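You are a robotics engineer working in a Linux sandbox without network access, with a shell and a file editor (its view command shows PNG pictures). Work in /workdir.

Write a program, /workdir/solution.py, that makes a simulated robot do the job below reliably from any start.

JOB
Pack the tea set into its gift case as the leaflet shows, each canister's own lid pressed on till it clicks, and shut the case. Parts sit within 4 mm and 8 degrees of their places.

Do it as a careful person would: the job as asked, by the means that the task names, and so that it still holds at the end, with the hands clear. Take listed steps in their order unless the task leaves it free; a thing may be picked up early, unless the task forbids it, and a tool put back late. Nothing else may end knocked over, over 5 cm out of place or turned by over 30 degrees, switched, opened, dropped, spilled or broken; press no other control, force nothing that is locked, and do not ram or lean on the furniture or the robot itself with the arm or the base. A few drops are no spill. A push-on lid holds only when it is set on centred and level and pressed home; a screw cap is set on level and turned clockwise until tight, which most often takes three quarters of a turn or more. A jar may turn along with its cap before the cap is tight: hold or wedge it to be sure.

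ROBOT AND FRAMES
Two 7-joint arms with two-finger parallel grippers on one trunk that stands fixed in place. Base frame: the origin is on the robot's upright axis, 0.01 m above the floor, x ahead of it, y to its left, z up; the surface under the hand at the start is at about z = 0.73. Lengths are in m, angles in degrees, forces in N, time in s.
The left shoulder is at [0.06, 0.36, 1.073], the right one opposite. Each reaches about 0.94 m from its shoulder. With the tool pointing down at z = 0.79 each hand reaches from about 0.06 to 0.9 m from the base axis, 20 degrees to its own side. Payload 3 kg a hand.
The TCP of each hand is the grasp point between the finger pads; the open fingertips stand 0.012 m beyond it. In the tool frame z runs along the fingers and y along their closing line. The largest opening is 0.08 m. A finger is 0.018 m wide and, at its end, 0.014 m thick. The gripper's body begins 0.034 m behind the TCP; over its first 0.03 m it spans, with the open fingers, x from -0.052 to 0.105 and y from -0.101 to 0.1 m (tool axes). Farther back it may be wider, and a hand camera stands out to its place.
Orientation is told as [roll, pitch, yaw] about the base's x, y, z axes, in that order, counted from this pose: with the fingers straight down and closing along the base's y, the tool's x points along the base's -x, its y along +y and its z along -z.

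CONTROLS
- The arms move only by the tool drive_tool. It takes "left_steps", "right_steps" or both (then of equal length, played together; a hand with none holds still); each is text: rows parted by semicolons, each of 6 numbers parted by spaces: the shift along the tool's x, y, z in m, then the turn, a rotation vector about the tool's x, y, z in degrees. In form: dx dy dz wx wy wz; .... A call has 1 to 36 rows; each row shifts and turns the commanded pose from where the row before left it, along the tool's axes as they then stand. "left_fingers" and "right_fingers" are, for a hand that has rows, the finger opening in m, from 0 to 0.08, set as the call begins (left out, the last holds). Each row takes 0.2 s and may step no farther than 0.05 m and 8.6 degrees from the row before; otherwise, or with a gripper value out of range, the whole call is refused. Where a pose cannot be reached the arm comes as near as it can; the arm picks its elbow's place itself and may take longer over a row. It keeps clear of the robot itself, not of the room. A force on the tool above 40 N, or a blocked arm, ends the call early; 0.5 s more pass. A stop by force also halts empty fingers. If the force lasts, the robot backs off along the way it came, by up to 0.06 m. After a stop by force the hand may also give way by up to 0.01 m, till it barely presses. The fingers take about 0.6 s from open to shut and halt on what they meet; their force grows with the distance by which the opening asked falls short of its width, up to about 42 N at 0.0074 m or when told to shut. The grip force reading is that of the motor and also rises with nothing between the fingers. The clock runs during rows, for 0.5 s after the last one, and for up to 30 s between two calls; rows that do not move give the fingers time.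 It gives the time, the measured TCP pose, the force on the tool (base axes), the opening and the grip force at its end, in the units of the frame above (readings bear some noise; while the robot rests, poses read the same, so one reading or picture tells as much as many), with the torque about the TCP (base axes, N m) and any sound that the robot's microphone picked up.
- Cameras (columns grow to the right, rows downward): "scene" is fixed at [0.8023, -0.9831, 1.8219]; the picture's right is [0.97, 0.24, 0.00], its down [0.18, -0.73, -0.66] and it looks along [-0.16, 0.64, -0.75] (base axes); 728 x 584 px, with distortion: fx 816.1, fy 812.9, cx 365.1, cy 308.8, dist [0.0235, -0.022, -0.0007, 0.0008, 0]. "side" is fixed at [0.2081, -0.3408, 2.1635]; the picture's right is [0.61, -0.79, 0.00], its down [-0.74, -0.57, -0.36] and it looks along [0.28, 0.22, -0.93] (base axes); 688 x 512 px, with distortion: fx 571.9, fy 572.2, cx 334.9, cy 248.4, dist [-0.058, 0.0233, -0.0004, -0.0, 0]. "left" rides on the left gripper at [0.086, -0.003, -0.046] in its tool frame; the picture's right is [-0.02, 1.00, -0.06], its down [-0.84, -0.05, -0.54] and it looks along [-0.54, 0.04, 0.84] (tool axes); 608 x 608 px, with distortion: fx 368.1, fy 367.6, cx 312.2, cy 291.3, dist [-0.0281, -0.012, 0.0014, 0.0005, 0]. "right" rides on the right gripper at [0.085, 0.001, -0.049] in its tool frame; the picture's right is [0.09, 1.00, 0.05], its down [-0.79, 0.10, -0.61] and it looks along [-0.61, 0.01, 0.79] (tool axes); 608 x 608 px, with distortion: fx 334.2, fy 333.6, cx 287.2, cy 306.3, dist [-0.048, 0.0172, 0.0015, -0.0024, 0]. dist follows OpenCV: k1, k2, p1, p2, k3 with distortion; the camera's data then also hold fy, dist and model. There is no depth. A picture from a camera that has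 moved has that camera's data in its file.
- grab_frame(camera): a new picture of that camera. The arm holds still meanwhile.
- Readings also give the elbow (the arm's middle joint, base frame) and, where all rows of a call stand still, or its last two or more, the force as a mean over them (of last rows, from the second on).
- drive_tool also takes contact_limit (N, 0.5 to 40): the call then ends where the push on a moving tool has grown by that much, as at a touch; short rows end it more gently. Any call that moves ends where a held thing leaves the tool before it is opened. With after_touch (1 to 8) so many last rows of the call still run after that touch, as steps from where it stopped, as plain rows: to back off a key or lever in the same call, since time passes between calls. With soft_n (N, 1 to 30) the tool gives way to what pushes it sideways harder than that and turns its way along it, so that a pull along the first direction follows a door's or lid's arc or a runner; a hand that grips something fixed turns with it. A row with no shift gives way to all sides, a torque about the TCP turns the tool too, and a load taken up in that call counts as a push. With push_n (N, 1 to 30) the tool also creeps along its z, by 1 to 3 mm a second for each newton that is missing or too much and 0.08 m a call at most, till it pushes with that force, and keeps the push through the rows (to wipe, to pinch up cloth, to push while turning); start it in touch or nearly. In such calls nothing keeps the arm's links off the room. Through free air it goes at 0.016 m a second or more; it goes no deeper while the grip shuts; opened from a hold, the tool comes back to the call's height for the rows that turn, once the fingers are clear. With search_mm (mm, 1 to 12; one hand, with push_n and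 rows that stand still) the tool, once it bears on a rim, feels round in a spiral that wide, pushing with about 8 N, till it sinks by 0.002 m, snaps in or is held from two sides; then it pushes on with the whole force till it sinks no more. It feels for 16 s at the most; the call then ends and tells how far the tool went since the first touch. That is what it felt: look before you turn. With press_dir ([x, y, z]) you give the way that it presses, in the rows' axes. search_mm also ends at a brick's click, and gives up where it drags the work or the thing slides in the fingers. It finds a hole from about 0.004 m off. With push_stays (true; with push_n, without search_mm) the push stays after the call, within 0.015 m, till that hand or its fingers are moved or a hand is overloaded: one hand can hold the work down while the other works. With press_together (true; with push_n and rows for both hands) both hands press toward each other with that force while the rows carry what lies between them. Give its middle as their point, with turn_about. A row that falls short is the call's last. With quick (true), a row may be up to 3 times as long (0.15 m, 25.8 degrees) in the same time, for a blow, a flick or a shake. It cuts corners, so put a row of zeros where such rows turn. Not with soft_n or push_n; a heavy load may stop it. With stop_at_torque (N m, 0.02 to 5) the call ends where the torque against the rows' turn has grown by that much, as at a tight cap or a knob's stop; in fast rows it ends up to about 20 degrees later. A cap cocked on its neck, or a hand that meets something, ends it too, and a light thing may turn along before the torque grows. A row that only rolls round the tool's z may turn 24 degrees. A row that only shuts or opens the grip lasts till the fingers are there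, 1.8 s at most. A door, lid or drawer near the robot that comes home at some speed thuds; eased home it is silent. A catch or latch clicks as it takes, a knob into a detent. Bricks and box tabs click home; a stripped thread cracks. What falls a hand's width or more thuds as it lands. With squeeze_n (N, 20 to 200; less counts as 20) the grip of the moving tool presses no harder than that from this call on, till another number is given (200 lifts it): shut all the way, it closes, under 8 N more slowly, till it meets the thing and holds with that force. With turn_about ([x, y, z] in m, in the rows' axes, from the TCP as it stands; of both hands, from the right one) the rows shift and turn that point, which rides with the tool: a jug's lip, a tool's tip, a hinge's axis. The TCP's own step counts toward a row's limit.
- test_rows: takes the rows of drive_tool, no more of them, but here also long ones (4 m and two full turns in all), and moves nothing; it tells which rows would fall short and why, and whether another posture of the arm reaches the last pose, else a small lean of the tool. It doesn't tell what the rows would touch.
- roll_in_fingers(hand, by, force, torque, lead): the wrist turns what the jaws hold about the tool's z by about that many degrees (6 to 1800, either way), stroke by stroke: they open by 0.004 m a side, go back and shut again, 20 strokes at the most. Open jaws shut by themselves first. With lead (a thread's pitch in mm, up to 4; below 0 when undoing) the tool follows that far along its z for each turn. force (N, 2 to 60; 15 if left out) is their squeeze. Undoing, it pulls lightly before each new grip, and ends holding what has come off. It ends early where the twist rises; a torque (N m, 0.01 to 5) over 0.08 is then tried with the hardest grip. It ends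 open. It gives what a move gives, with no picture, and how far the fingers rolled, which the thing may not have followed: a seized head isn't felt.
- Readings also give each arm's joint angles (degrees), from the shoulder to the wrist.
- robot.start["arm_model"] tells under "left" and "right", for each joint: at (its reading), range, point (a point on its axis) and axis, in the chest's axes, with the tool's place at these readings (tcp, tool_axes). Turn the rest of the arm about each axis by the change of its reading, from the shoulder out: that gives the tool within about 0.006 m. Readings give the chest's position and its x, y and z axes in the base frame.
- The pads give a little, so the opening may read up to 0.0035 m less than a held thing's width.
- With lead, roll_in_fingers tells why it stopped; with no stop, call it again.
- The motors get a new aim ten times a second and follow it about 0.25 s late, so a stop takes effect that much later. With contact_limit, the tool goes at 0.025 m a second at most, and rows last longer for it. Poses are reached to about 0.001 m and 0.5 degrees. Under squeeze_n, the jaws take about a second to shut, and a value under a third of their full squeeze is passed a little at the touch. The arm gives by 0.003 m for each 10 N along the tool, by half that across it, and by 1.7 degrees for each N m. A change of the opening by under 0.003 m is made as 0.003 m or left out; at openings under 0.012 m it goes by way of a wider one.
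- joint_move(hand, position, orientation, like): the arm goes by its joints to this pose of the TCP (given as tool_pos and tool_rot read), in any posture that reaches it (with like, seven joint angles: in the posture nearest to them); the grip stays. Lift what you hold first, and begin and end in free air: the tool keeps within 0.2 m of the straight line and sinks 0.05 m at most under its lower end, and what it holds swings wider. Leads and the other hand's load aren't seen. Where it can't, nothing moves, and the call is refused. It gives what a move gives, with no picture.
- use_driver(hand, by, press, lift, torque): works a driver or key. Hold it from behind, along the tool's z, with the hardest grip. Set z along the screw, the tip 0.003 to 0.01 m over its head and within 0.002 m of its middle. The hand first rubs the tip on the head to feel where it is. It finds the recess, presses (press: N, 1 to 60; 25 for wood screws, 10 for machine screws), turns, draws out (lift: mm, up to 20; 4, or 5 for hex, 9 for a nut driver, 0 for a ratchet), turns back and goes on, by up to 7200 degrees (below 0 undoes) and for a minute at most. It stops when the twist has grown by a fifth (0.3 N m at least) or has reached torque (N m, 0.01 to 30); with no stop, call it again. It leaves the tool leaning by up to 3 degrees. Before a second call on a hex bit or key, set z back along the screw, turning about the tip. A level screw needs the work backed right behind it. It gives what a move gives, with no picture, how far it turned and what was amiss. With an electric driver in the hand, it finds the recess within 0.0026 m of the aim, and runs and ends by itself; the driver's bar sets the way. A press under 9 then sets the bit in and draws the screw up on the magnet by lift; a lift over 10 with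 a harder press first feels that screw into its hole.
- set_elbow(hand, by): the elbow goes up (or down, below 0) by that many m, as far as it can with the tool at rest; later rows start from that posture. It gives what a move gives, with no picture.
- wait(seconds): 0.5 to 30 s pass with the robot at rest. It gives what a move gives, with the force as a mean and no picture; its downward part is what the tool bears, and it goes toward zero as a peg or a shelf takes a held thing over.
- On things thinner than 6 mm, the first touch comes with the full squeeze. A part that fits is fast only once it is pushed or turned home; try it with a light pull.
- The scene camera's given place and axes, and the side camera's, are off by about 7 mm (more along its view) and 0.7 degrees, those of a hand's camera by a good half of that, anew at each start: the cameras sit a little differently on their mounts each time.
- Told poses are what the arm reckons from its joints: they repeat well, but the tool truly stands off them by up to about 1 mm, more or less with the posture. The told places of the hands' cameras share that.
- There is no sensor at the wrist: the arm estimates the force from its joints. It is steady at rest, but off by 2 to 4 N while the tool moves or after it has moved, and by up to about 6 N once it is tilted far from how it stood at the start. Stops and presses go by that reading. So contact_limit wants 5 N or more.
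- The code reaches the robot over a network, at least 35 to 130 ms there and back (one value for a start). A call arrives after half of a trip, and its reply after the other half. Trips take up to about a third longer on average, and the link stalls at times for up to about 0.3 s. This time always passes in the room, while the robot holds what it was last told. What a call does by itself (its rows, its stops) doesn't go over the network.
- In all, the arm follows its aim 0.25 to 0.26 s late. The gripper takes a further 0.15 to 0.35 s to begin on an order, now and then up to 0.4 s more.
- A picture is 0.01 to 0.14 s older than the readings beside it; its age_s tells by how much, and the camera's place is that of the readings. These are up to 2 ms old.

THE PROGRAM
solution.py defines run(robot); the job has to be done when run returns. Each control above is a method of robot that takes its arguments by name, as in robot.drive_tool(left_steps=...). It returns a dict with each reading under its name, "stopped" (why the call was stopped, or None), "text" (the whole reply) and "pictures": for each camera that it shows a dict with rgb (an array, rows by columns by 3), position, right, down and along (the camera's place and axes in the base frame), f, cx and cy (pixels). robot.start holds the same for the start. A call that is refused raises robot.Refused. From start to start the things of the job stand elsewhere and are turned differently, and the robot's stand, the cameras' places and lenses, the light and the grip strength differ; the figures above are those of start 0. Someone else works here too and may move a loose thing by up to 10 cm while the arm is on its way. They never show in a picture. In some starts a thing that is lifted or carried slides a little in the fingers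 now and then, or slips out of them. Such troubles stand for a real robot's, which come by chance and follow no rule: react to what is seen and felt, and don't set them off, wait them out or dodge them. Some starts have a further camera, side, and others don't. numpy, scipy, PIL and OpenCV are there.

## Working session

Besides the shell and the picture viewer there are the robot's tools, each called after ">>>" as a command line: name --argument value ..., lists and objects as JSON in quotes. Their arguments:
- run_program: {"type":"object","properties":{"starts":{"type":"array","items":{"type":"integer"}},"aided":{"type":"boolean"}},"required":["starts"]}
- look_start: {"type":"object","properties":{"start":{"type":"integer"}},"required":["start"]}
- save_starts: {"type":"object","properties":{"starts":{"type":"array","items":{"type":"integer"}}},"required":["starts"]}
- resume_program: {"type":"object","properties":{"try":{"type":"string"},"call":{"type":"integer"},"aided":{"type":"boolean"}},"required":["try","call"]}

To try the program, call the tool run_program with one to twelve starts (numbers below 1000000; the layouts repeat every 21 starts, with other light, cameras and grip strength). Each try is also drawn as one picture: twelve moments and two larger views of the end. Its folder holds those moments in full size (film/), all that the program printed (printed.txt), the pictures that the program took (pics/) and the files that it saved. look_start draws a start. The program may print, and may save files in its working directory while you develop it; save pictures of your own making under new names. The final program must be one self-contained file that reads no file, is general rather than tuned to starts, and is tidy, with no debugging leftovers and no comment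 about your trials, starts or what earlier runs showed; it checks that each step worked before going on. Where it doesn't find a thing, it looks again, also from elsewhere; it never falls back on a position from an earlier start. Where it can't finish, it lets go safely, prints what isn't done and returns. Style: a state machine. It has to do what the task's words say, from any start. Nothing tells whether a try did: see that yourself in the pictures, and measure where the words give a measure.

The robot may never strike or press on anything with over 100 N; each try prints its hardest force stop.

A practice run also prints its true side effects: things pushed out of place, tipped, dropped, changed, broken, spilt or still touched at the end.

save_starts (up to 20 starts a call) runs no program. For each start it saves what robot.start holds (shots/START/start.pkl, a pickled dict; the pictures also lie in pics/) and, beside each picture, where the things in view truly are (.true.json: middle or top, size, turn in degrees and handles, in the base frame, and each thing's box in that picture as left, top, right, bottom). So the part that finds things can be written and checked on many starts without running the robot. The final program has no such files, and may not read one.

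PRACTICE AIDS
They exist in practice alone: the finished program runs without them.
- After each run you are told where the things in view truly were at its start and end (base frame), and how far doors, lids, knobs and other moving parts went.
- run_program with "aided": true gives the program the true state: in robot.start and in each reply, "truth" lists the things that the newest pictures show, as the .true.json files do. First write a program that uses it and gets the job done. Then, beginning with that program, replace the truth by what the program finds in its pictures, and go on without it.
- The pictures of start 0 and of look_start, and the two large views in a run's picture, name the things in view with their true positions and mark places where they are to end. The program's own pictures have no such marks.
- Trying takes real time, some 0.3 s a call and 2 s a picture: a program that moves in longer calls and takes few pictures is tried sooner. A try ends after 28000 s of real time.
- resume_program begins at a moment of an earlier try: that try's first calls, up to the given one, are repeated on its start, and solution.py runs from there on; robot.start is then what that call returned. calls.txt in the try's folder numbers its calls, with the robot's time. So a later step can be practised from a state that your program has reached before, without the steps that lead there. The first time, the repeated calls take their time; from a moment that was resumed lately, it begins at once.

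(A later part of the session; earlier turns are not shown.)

```bash
cd /workdir && ls && wc -l src/*
```

```text
ba0.pkl
ba0.py
bak
base.py
block.py
build.py
calls.py
chk.py
core.py
dev
ed.py
endpics.py
ends.txt
f1.txt
f2.txt
feas.py
geo0.py
ld.py
leaf.py
mont.py
out.txt
pic.py
pics
prof.py
prof2.py
prof3.py
rep.py
runs
sc.py
seq.py
shots
snap.py
solution.py
src
srep.sh
start0
t1.py
t2.py
t3.py
t4.py
t5.py
t6.py
t7.py
t8.py
t9.py
tr.py
unused.py
view
   123 src/00_head.py
   160 src/10_view.py
   238 src/20_case.py
   261 src/30_parts.py
   355 src/40_search.py
    99 src/50_arm.py
   112 src/60_hand.py
   147 src/65_scene.py
   421 src/70_plan.py
   199 src/80_worker.py
   212 src/85_handler.py
   295 src/90_packer.py
  2622 total
```

```bash
cd /workdir && cat src/40_search.py
```

```text
# ---------------------------------------------------------------- finding things

# Typical tints (see tint) of the parts, and of the floors of their wells.
PART_TINTS = {
    "cup": {"green": (-0.02, -0.54), "white": (0.27, -0.4)},
    "canister": {"blue": (-0.19, 0.24), "black": (0.0, 0.0), "red": (0.75, -0.2)},
    "lid": {"blue": (-0.26, 0.1), "black": (0.27, -0.32), "red": (1.35, -0.3)},
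}
FLOOR_TINTS = {
    "cup": {"green": (0.07, -0.49), "white": (0.31, -0.35)},
    "canister": {"blue": (0.0, 0.08), "black": (0.3, -0.3), "red": (1.2, -0.37)},
}
# Radius and height of a ring on which the colour of the clay shows.
CLAY_RINGS = {"teapot": (27, 38), "clay lid": (16, 11)}
RESTING_TILTS = {"teapot": (0, 180), "clay lid": (0, 141), "beaker": (0, 89, 180), "strainer": (0, 59, 180),
                 "cup": (0, 81, 180), "canister": (0, 90, 180), "lid": (0, 90, 180)}


class Sight:
    """A level piece of plane as one view shows it: an image with rows along x and columns along y."""

    def __init__(self, view, grid, case):
        coarse = cv2.resize(grid, None, fx=0.25, fy=0.25, interpolation=cv2.INTER_LINEAR)
        rays = view.eye - coarse
        sharpness = np.minimum(1, 0.2 * rays[..., 2] ** 2 / length(rays) ** 4) ** 0.5
        layers = np.dstack([view.project(coarse), sharpness * ~case.hides(view.eye, coarse)]).astype(np.float32)
        layers = cv2.resize(np.pad(layers, ((0, 1), (0, 1), (0, 0)), "edge"), None, fx=4, fy=4)
        layers = layers[:grid.shape[0], :grid.shape[1]]
        self.pixels = np.ascontiguousarray(layers[..., :2])
        self.weight = layers[..., 2] * view.shows(self.pixels)


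def chroma(rgb):
    """Red and blue against green, as logarithms."""
    return np.log((rgb[..., ::2] + 6) / (rgb[..., 1:2] + 6))


def learn_table_colour(case, views):
    """Note for each camera what the table round the case looks like."""
    around = (case.at(circle(60)[:, None] * np.array([[200], [230], [260]]) + UP * CASE_BOX[0, 2])).reshape(-1, 3)
    for mount in dict.fromkeys(view.mount for view in views):
        colours = []
        for view in views:
            pixels = view.project(around)
            if view.mount is mount:
                colours.append(sample(view.rgb, pixels[view.shows(pixels) & ~case.hides(view.eye, around)]))
        colours = chroma(np.vstack(colours))
        blueness = colours[:, 1] - colours[:, 0]
        mount.table_colour = np.median(colours[blueness >= np.percentile(blueness, 40)], axis=0)


def tint(spots, views, hidden):
    """The colour, against that of the table, at the points that spots(eye) gives; None if unseen."""
    colours = []
    for view in views:
        points = spots(view.eye)
        pixels = view.project(points)
        seen = view.shows(pixels) & ~hidden(view.eye, points)
        colours.append(chroma(sample(view.rgb, pixels[seen])) - view.mount.table_colour)
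    colours = np.vstack(colours)
    return np.median(colours, axis=0) if len(colours) else None


def name_colours(tints, names, typical):
    """Share the colour names out among the tints, each name once."""
    cost = [[0.5 if found is None else length(found - typical[name]) ** 2 for name in names] for found in tints]
    return [names[k] for k in linear_sum_assignment(np.reshape(cost, (len(tints), len(names))))[1]]


def find_circles(views, case, area, height, radii, count):
    """The places in a level plane where the views best agree on circles of these radii."""
    step = 0.002
    grid = flat_grid(*area, step, height)
    edges, weights = np.zeros(grid.shape[:2] + (2,), np.float32), np.zeros(grid.shape[:2], np.float32)
    for view in views:
        sight = Sight(view, grid, case)
        edges += edge_field(sample(view.lifted, sight.pixels), view.faint) * sight.weight[..., None]
        weights += sight.weight
    x, y, _ = np.moveaxis(flat_grid((-18, -18), (19, 19), 1.0, 0.0) * step, -1, 0)
    ring = sum(np.exp(-((np.hypot(x, y) - radius) / step) ** 2) for radius in radii)
    ring, angle = ring / ring.sum(), 2 * np.arctan2(x, y)
    score = (cv2.filter2D(edges[..., 0], -1, ring * np.cos(angle))
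             + cv2.filter2D(edges[..., 1], -1, ring * np.sin(angle))) / (cv2.filter2D(weights, -1, ring) + 0.5)
    best = (score == ndimage.maximum_filter(score, 15)) & (score > 0.08)
    return grid[best][np.argsort(-score[best])[:count]]


def best_views(part, views, hidden, count=6):
    """The views that show the part largest and most completely."""
    points = part.at(circle(8) * part.shape.radius + UP * part.shape.top[0])
    worth = [(view.shows(view.project(points)) & ~hidden(view.eye, points)).mean() ** 2
             / length(view.eye - part.foot) for view in views]
    return [views[k] for k in np.argsort(worth)[::-1][:count] if worth[k] > 0.5]


def turn_teapot(part, views, hidden):
    """Turn the teapot about its axis till its spout and handle lie where the views show them."""
    frames = [part.frame @ pose(axes=turn("z", angle)) for angle in range(0, 360, 2)]
    rods = np.array([part.moved(frame).at(part.shape.rods[:, :3]) for frame in frames])
    clay = sum(np.clip((chroma(sample(view.rgb, view.project(rods))) - view.mount.table_colour) @ (1, -1), 0.2, 0.7)
               .mean(axis=1) for view in views)
    likely = np.flatnonzero(clay == ndimage.maximum_filter1d(clay, 15, mode="wrap"))
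    trials = [part.moved(frames[k - back]) for k in likely[np.argsort(-clay[likely])[:3]] for back in (0, 90)]
    for trial in trials:
        fit_outline(trial, views, hidden, [0.001, 0.001, 0, 0, 0, 5], reaches=(2.5, 1.5))
    part.frame = max(trials, key=lambda trial: outline_scores(trial, views, hidden)[0]).frame


def standing_candidates(kind, count, views, case, area):
    """Possible parts of this kind that stand on the table, each with its score."""
    height, radii = SHAPES[kind].top
    for top in find_circles(views, case, area, case.table + height * case.mm, np.array(radii) * case.mm, count):
        part = Part(kind, pose([*top[:2], case.table]), case.mm)
        showing = best_views(part, views, case.hides)
        if not showing or case.base_distance(part.foot) < 0.015:
            continue
        if kind in CLAY_RINGS:
            radius, z = CLAY_RINGS[kind]
            colour = tint(lambda eye: part.at(circle(24) * radius + UP * z), showing, case.hides)
            if colour is None or colour[0] < 0.3:
                continue
        fit_outline(part, showing, case.hides, [0.002, 0.002, 0.0005, 0, 0, 0], reaches=(2.5, 1.5))
        if kind == "teapot":
            turn_teapot(part, showing, case.hides)
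        yield outline_scores(part, showing, case.hides)[0], part


def find_standing(kinds, views, case, known=(), area=WORK_AREA):
    """Parts of the listed kinds that stand on the table, apart from those known."""
    wanted = list(kinds)
    candidates = [candidate for kind in dict.fromkeys(wanted)
                  for candidate in standing_candidates(kind, wanted.count(kind) + len(known) + 8, views, case, area)]
    found = []
    for score, part in sorted(candidates, key=lambda candidate: -candidate[0]):
        apart = all(length((part.foot - other.foot)[:2]) > 0.8 * (part.shape.radius + other.shape.radius) * case.mm
                    for other in [*known, *found])
        if score > 0.36 and apart and part.kind in wanted:
            wanted.remove(part.kind)
            found.append(part)
    return found


def still_shows(part, views, hidden):
    """Whether the part is where it was, as far as the views tell."""
    showing, trial = best_views(part, views, hidden), part.moved(part.frame)
    fit_outline(trial, showing, hidden, [0.001, 0.001, 0.0005, 0, 0, 0], reaches=(2, 1.5))
    return not showing or outline_scores(trial, showing, hidden)[0] > 0.33


def attitudes(step):
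    """Axes that point z in all directions, about so many degrees apart."""
    return [turn("z", yaw) @ turn("y", tilt) for tilt in np.arange(0, 181, step)
            for yaw in np.linspace(0, 360, max(1, round(360 / step * np.sin(np.radians(tilt)))), endpoint=False)]


def fit_freely(part, views, scene):
    """Fit the part's place and tilt to views from several sides; returns the share of its outline that agrees."""
    for reach in (4, 2.5, 1.5):
        agreeing = fit_outline(part, views, scene.hides, [0.004] * 3 + [12, 12, 5 * (part.kind == "teapot")],
                               part.frame[:3, :3], (reach,))
    return agreeing


def rough_poses(model, spot, views, scene, angle, reach, step):
    """The model near the spot, in each attitude where it matches best; the best matches first."""
    shifts = np.array(list(itertools.product(np.arange(-reach, reach + step / 2, step), repeat=3)))
    showing, poses = best_views(model.placed(spot, np.eye(3)), views, scene.case.behind_lid, 4), []
    for axes in attitudes(angle):
        part = model.placed(spot, axes)
        possible = shifts[part.lowest + shifts[:, 2] > scene.case.table - step]
        if len(possible):
            scores = outline_scores(part, showing, nothing_hides, possible, round(step / MM))
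            poses.append((scores.max(), model.placed(spot + possible[scores.argmax()], axes)))
    return [part for _, part in sorted(poses, key=lambda found: -found[0]) if not scene.crowds(part, 0.008)]


def find_fallen(kind, views, scene, spots, feet):
    """Poses in which a part of this kind might lie near one of the spots, or stand at one of the feet."""
    model = Part(kind, pose(), scene.case.mm)
    guesses = [part for part in map(model.moved, map(pose, feet)) if not scene.crowds(part, 0.008)]
    for spot in spots:
        rough = rough_poses(model, spot, views, scene, 22.5, 0.024, 0.004)[:8]
        if rough:
            middle = np.median([part.middle for part in rough], axis=0)
            guesses += rough + rough_poses(model, middle, views, scene, 9, 0.01, 0.002)[:12]
    guesses.sort(key=lambda part: -fit_freely(part, views, scene))
    flipped = [part.placed(part.middle + along * part.frame[:3, 2], part.frame[:3, :3] @ turn("x", 180))
               for part in guesses[:3] for along in (-0.007, 0, 0.007)]
    guesses += [part for part in flipped if fit_freely(part, views, scene) > 0.3]
    for part in guesses if kind == "teapot" else ():
        turn_teapot(part, views, scene.hides)
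    return [part for part in guesses if not scene.crowds(part, 0.003)]


def at_rest(part, views, scene):
    """The part fitted to the views in the nearest attitude in which it can rest on the bare table."""
    tipping = min(np.array(RESTING_TILTS[part.kind]) - part.tilt, key=abs)
    axes = spin(unit(np.cross(UP, part.frame[:3, 2])) * np.radians(tipping)) @ part.frame[:3, :3]
    resting = part.placed(part.middle, axes)
    resting.frame = shifted(resting.frame, [*(part.crown - resting.crown)[:2], scene.case.table - resting.lowest])
    fit_outline(resting, views, scene.hides, [0.002, 0.002, 0.0005, 0, 0, 5])
    return resting


class Background:
    """The foam and the edges of the wells and of the known parts, and what of this the views fail to show."""

    def __init__(self, views, scene):
        self.views, self.scene = views, scene
        self.marks = [(view.eye, *map(np.concatenate, zip(self._edges(view), self._foam(view)))) for view in views]

    def _shows(self, view, points):
        hidden = self.scene.case.behind_lid(view.eye, points) | self.scene.parts_hide(view.eye, points)
        return view.shows(view.project(points)) & ~hidden

    def _edges(self, view):
        rims, along = self.scene.case.well_rims()
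        seen = self._shows(view, rims)
        outlines = [part.edges(view, self.scene.without(part).hides)[:3] for part in self.scene.parts]
        points, ways, weights = map(np.concatenate, zip((rims[seen], along[seen], np.ones(seen.sum())), *outlines))
        pixels, normals = view.normals(points, ways)
        match = np.max([(sample(view.edge_field(), pixels + normals * offset) * doubled(normals)).sum(axis=1)
                        for offset in np.linspace(-1.5, 1.5, 5)], axis=0)
        return points, weights * (0.5 - match)

    def _foam(self, view):
        points = self.scene.case.foam()
        points = points[self._shows(view, points)]
        colours = chroma(sample(view.rgb, view.project(points)))
        typical = np.median(colours, axis=0) if len(points) else 0
        return points, np.minimum(length(colours - typical) / 0.3, 1) - 0.5

    def evidence(self, part):
        """What speaks for a further part in this pose, less what speaks against it."""
        total, count = outline_match(part, self.views, self.scene.hides)
        screened = sum(lack[part.hides(eye, points)].sum() for eye, points, lack in self.marks)
        return total[0] - 0.3 * count + min(screened, 0.3 * screened)

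    def gaps(self):
        """Places over the case where something seems to screen what is known, the clearest first."""
        grid = self.scene.case.at(np.stack([flat_grid(*CASE_BOX[:, :2], 6, z) for z in range(8, 70, 8)]))
        score = 0
        for eye, points, lack in self.marks:
            layers = zip(unit(grid - eye), np.cos(0.02 / length(grid - eye))[..., None])
            score += np.array([(rays @ unit(points - eye).T > cone) @ lack for rays, cone in layers])
        best = (score == ndimage.maximum_filter(score, 9)) & (score > 10)
        return list(grid[best][np.argsort(-score[best])])


def odd_spots(views, scene):
    """Places on the table where the views show edges that nothing known accounts for, the clearest first."""
    grid = flat_grid(*WORK_AREA, 0.004, scene.case.table + 0.015)
    on_table = scene.room.inset(grid) > 0.02
    total, count = 0.0, 0.3
    for view in views:
        free = view.open_area.copy()
        for solid in known_solids(scene.case, scene.parts):
            view.blank(free, solid)
        sight = Sight(view, grid, scene.case)
        weight = np.sqrt(sight.weight) * sample(cv2.erode(free, np.ones((5, 5))), sight.pixels) * on_table
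        weight[weight > 0] *= ~scene.room.hides(view.eye, grid[weight > 0])
        total += weight * (sample(cv2.dilate(length(view.edge_field()), np.ones((4, 4))), sight.pixels) > 0.6)
        count += weight
    score = ndimage.gaussian_filter(total / count, 4)
    best = (score == ndimage.maximum_filter(score, 17)) & (score > 0.1)
    return list(grid[best][np.argsort(-score[best])])


class Room:
    """The table top, and whatever stands on it or beside it that is not part of the set."""

    LOW, HIGH, STEP = np.array([0.1, -0.9]), np.array([1.3, 1.1]), 0.005
    LEVELS = np.arange(0, 0.37, 0.02)

    def __init__(self, views, case, parts):
        self.table = case.table
        grid = flat_grid(self.LOW, self.HIGH, self.STEP, self.table)
        labels = [table_labels(view, case, parts) for view in views]
        votes = np.array([self._votes(view, label, grid) for view, label in zip(views, labels)])
        self._fit_edges(grid, votes.sum(axis=0) > 0)
        covered = ~(votes > 0).any(axis=0) & (self.inset(grid) > 0.01)
        solid = ndimage.binary_erosion(covered & (votes < 0).any(axis=0), iterations=2)
        solid = ndimage.binary_dilation(solid, np.ones((3, 3)), iterations=3, mask=covered)
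        large = ndimage.binary_propagation(ndimage.binary_erosion(solid, iterations=10), mask=solid)
        ceiling = np.where(large, self.LEVELS[-2], 0.06)
        inner = self.inset(grid) > 0.03
        unseen = ((votes != 0).sum(axis=0) < 2) & inner & ~large & (case.base_distance(grid) > 0.02)
        self.strays = patch_middles(grid, solid & ~large & inner)
        self.doubts = self.strays + patch_middles(grid, ndimage.binary_erosion(unseen, iterations=5))
        layers = []
        for level in self.LEVELS:
            solid = solid & (level < ceiling)
            for view, label in zip(views, labels):
                solid[solid] = self._votes(view, label, grid[solid] + UP * level) <= 0
            layers.append(solid)
        filled = np.dstack(layers[:1] + layers[:-1])
        self.field = (ndimage.distance_transform_edt(~filled, (self.STEP, self.STEP, self.LEVELS[1]))
                      - 0.8 * self.STEP).astype(np.float32)

    @staticmethod
    def _votes(view, labels, points):
        pixels = view.project(points)
        at = np.clip(np.round(pixels), 0, view.size - 1).astype(int)
        return labels[at[..., 1], at[..., 0]] * view.shows(pixels)

    def _fit_edges(self, grid, bare):
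        patches, _ = ndimage.label(ndimage.binary_opening(bare, iterations=2))
        large = np.bincount(patches.ravel()) > 0.01 / self.STEP ** 2
        top = grid[large[patches] & (patches > 0)]
        yaw = (cv2.minAreaRect(top[:, :2].astype(np.float32))[2] + 45) % 90 - 45
        along = top @ turn("z", yaw)
        self.frame = pose(turn("z", yaw) @ (along.min(axis=0) + along.max(axis=0)) / 2, turn("z", yaw))
        self.half = np.ptp(along, axis=0)[:2] / 2

    def inset(self, points):
        """How far the points lie within the table's edges."""
        return (self.half - np.abs(to_local(self.frame, points)[..., :2])).min(axis=-1)

    def hides(self, eye, points):
        shares = np.linspace(0, 0.9, 12) ** 2
        return np.any([self.distance(points + share * (eye - points)) < 0.008 for share in shares], axis=0)

    def distance(self, points):
        """Distance to the things on the table and to the walls along its far and left edges."""
        index = (points - (*self.LOW, self.table)) / (self.STEP, self.STEP, self.LEVELS[1])
        things = ndimage.map_coordinates(self.field, index.reshape(-1, 3).T, order=1, mode="nearest")
        above = np.maximum(0, points[..., 2] - self.table - self.LEVELS[-1])
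        walls = (self.half - to_local(self.frame, points)[..., :2]).min(axis=-1)
        return np.minimum(np.hypot(things.reshape(above.shape), above), walls)


def patch_middles(grid, mask):
    """The middles of the mask's patches, the largest first."""
    patches, count = ndimage.label(mask)
    cells = [grid[patches == k + 1] for k in range(count)]
    return [patch.mean(axis=0) for patch in sorted(cells, key=len, reverse=True)]


def known_solids(case, parts):
    """Corners of convex solids that cover the case and the parts, with a margin."""
    yield case.at(corners(*CASE_BOX + [[-4], [4]]))
    for box in (LID_BOX, LID_TAB):
        yield to_world(case.lid_frame(), corners(*box + [[-6], [6]]) * case.mm)
    for part in parts:
        yield from part.solids(4)


def table_labels(view, case, parts):
    """For each pixel: 1 on bare table, 0 on the case and the known parts, -1 on anything else."""
    red, blue = np.moveaxis(chroma(cv2.GaussianBlur(view.rgb, (0, 0), 1.5)) - view.mount.table_colour, -1, 0)
    limit = max(0.18, 0.42 * np.ptp(view.mount.table_colour))
    labels = np.where((np.abs(red - blue) < limit) & (np.abs(red + blue) < 0.25), 1, -1).astype(np.int8)
    for solid in known_solids(case, parts):
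        view.blank(labels, solid)
    return labels
```

```bash
cd /workdir && cat src/90_packer.py
```

```text
# ---------------------------------------------------------------- the job

PATIENCE = 30


class Packer(Handler):
    """The state machine: each state does one step and returns the next state."""

    def __init__(self, robot):
        super().__init__(robot)
        self.seats = leaflet_seats()
        self.track = ()  # frames through which the case is to be drawn
        self.in_the_way = []  # parts to be set aside first
        self.wanted = []  # parts for which room is being made
        self.handled = None  # the part on the table that was last gone for or set down
        self.surveyed = self.case_known = self.in_doubt = self.lid_moved = self.is_shut = False
        self.setbacks, self.most_packed, self.last_trouble = 0, 0, "there is no way to get on"

    def run(self):
        state = self.survey
        while state:
            try:
                state = state()
            except (Trouble, ValueError, LookupError, self.link.robot.Refused) as trouble:
                print(f"Setback: {trouble}.")
                self.setbacks, self.last_trouble = self.setbacks + 3, trouble
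                state = None if state == self.finish else self.recover
            if state and self.setbacks > PATIENCE:
                state = self.finish
        if not self.is_shut:
            left = [" ".join(filter(None, (seat.colour, seat.kind))) for seat in self.seats if not seat.part]
            print(f"Not done: {self.last_trouble}. Not packed: {', '.join(left) or 'nothing'}. The case is not shut.")

    def loaded_hand(self):
        return next((hand for hand in self.hands if hand.load), None)

    def seat_for(self, part):
        """The first empty seat for a part of this kind and colour."""
        return next(seat for seat in self.seats
                    if not seat.part and (seat.kind, seat.colour) == (part.kind, part.colour))

    def uppermost(self):
        """The filled seats that have no filled seat above them."""
        filled = [seat for seat in self.seats if seat.part]
        return [seat for seat in filled if not any(other.below is seat for other in filled)]

    def unpack(self, seat):
        """Count the seat's part as loose again, to be taken out of the case."""
        seat.part.packed = False
        self.in_the_way.append(seat.part)
        seat.part, seat.checked = None, False

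    def colour_seats(self, views):
        """Read from the floors of the wells which colour goes where."""
        case = self.scene.case
        for kind, typical in FLOOR_TINTS.items():
            seats = [seat for seat in self.seats if seat.kind == kind]
            tints = [tint(lambda eye: case.at(seat.spot + 8 * circle(12)),
                          [view for view in views if unit(view.eye - case.at(seat.spot))[2] > 0.85], case.behind_lid)
                     for seat in seats]
            for seat, colour in zip(seats, name_colours(tints, list(typical) * (len(seats) // len(typical)), typical)):
                seat.colour = colour
        for seat in self.seats:
            if seat.below:
                seat.colour = seat.below.colour

    def colour_parts(self, views):
        """Share the colours that are left among the parts that have none yet."""
        for kind, typical in PART_TINTS.items():
            parts = [part for part in self.scene.parts if part.kind == kind]
            names = Counter(seat.colour for seat in self.seats if seat.kind == kind)
            names -= Counter(part.colour for part in parts)
            parts = [part for part in parts if not part.colour]
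            tints = [tint(part.colour_spots, views, self.scene.without(part).hides) for part in parts]
            for part, colour in zip(parts, name_colours(tints, list(names.elements()), typical)):
                part.colour = colour

    def make_room(self, parts):
        """Note what has to be cleared away, or else taken out of the case again, to get at one of these parts."""
        scene = self.scene
        for part in parts:
            others = [other for other in blockers(scene, part) if other not in self.in_the_way]
            if others:
                self.in_the_way += others
                self.wanted.append(part)
                return self.choose
        beside = [seat for seat in self.uppermost() if seat.kind != "lid"
                  and seat.part.distance(parts[0].middle) < 0.05 and plan_pick(scene, seat.part)]
        if not beside:
            raise Trouble(f"no hand can get at the {parts[0]}")
        self.unpack(min(beside, key=lambda seat: seat.part.distance(parts[0].middle)))
        return self.choose

    def sits_right(self, seat, views):
        """Whether the views show the seat's part in its place; notes just where it sits."""
        case = self.scene.case
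        seen = seat.ideal(case)
        if fit_freely(seen, views, self.scene.without(seat.part)) < 0.3 or not seat.holds(seen, case):
            return False
        seat.fill(seat.part, case, seen.crown)
        return True

    # The states.

    def survey(self):
        views = self.first_look()
        self.colour_seats(views)
        self.find_parts(views)
        self.colour_parts(views)
        self.surveyed = True
        return self.plan_room

    def plan_room(self):
        """Decide whether the case has to be moved, and what has to make way."""
        lidless = [seat.below for seat in self.seats if seat.kind == "lid" and not seat.part]
        spare = lidless[-1] if lidless and all(seat.part for seat in lidless) else None
        seats, scene = [copy.copy(seat) for seat in self.seats], self.scene
        if spare:  # a finger needs an empty well to draw the case by
            seats[self.seats.index(spare)].part, scene = None, scene.without(spare.part)
        self.track, in_the_way = lidless and plan_case_move(scene, seats) or ((), [])
        self.in_the_way, self.wanted = [part for part in scene.parts if not part.packed and (
            part in in_the_way or scene.case.under(part.middle))], []
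        if spare and len(self.track):
            self.unpack(spare)
        return self.choose

    def choose(self):
        if self.lid_moved:
            return self.check_lid
        if self.in_doubt:
            return self.look_again
        if self.in_the_way:
            return self.clear_away
        if len(self.track):
            return self.move_case
        if not self.case_known:
            return self.measure_case
        step = min((seat.step for seat in self.seats if not seat.part), default=len(LEAFLET))
        if not all(seat.checked for seat in self.seats if seat.step < step):
            return self.review
        return self.fetch if step < len(LEAFLET) else self.shut

    def clear_away(self):
        options = [(stance, part) for part in self.in_the_way for stance in [plan_pick(self.scene, part)] if stance]
        if not options:
            return self.make_room(self.in_the_way)
        stance, self.handled = min(options, key=lambda option: option[0].cost)
        self.pick(self.handled, stance)
        self.in_the_way.remove(self.handled)
        return self.set_aside

    def move_case(self):
        stance = plan_drag(self.scene, self.seats, self.track)
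        if not stance:
            raise Trouble("no hand can draw the case")
        goal, self.track, self.case_known = self.track[-1], (), False
        self.drag_case(stance, goal)
        return self.choose

    def measure_case(self):
        self.study_case([], 0.2)
        self.case_known = True
        return self.choose

    def fetch(self):
        """Take a part for the next seat: with a grip that can seat it, or else to a better place."""
        seat = next(seat for seat in self.seats if not seat.part)
        parts = [part for part in self.scene.parts if not part.packed and self.seat_for(part) is seat]
        options, self.wanted = [], []
        for part in parts:
            direct, any_way = plan_transfer(self.scene, part, seat.ideal(self.scene.case)), plan_pick(self.scene, part)
            if direct:
                options.append((direct.cost, part, direct, self.pack))
            if any_way:
                options.append((any_way.cost + 4, part, any_way, self.set_aside))
        if not options:
            return self.make_room(parts)
        _, self.handled, stance, following = min(options, key=lambda option: option[0])
        self.pick(self.handled, stance)
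        return following

    def set_aside(self):
        """Put the held part down where it is out of the way and easy to take to its seat."""
        hand, options = self.loaded_hand(), []
        later = (self.scene.with_case_at(self.track[-1]) if len(self.track) else self.scene).without(*self.in_the_way)
        seated = self.seat_for(hand.load).ideal(later.case)
        for spot in itertools.islice(spare_spots(self.scene, hand, self.track, self.wanted), 15):
            stance = plan_set_down(self.scene, hand, spot)
            if stance:
                part = hand.load.moved(stance.poses[0] @ hand.load.frame)
                standing = part.moved(pose(spot, turn("z", heading(part.frame[:, 0]))))
                onward = plan_pick(later, part) if part.tilt > 50 else plan_transfer(later, standing, seated)
                stance.cost += 0.1 * len(options) + 0.1 * part.tilt + (onward.cost if onward else 10 + 0.3 * part.tilt)
                options.append(stance)
                if cheapest(options).cost < 3.5 + 0.3 * len(options):
                    break
        if not options:
            raise Trouble(f"there is no free place for the {hand.load}")
        self.setbacks += 1
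        self.handled = self.set_down(cheapest(options))
        return self.choose

    def pack(self):
        hand = self.loaded_hand()
        seat = self.seat_for(hand.load)
        stance = plan_insertion(self.scene, hand, seat.ideal(self.scene.case))
        if not stance:
            return self.set_aside
        self.link.sounds = ""
        self.insert(stance, seat)
        if seat.kind == "lid" and not self.press_lid(stance, seat.part):
            self.handled = seat.part
            self.unpack(seat)
            raise Trouble(f"the {self.handled} did not click")
        packed = sum(seat.part is not None for seat in self.seats)
        if packed > self.most_packed:
            self.most_packed, self.setbacks = packed, 0
        return self.choose

    def review(self):
        """Look at the uppermost part in each well from several sides; what doesn't sit right counts as lost."""
        scene = self.scene
        views = self.look_closely(scene.case.at(CASE_SIGHT))
        if not self.locate_case(views):
            raise Trouble("the case is not where it was")
        filled = [seat for seat in self.seats if seat.part]
        for seat in filled:
            seat.checked = seat not in self.uppermost() or seat.kind == "lid" or self.sits_right(seat, views)
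        amiss = [seat for seat in filled if not seat.checked]
        for seat in amiss:
            scene.parts.remove(seat.part)
            seat.part = None
        if amiss:
            raise Trouble(f"a {amiss[0].kind} does not sit right")
        return self.choose

    def shut(self):
        case = self.scene.case
        over_tab = to_world(case.lid_frame(), TAB_GRIP * case.mm) + 0.02 * UP
        views = self.look_at(self.nearest_hand(over_tab), over_tab, (0.16, 0.22, 0.28), case.yaw + 90)
        if views:
            case.lid_angle = measure_lid(case, views, case.lid_angle + np.arange(-4, 4, 0.1))
        stance = plan_shutting(self.scene)
        if not stance:
            raise Trouble("no hand can get at the lid of the case")
        self.lid_moved = True
        self.lower_lid(stance)
        return self.check_lid

    def check_lid(self):
        """See how far open the lid of the case stands after it has been moved."""
        views = self.second_look()
        case = self.scene.case
        case.lid_angle = measure_lid(case, views, np.arange(0, 135, 0.4))
        self.lid_moved, self.is_shut = False, case.lid_angle < 2.5
        self.setbacks, self.last_trouble = self.setbacks + 3, "the lid of the case stays open"
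        return self.finish if self.is_shut else self.shut

    def recover(self):
        """Get clear, put down what is held, and then look at everything again."""
        self.back_out()
        if not self.surveyed:
            return self.survey
        self.in_doubt = True
        return self.set_aside if self.loaded_hand() else self.choose

    def look_again(self):
        scene, views = self.scene, self.second_look()
        scene.parts = [part for part in scene.parts if part.packed or (
            part is not self.handled and still_shows(part, views, scene.without(part).hides))]
        self.search(views)
        self.colour_parts(views)
        for seat, part in itertools.product(self.seats, scene.parts):
            if not seat.part and seat.kind != "lid" and seat.holds(part, scene.case):
                seat.fill(part, scene.case, part.crown)
                seat.checked = True
        self.in_doubt = False
        return self.plan_room

    def finish(self):
        """Let go of what is held, where it touches down, and bring both hands to rest."""
        self.back_out()
        hand = self.loaded_hand()
        if hand:
            height = hand.load.moved(hand.tool @ hand.load.frame).lowest - self.scene.case.table
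            start, hand.load = hand.aim, None
            hand.follow([shifted(start, -height * UP)], step=0.005, contact_limit=TOUCH)
            hand.follow([], fingers=hand.load_width + RELEASE_PLAY, rest=2)
            hand.follow([start])
        for hand in self.hands:
            self.rest(hand)


def run(robot):
    Packer(robot).run()
```

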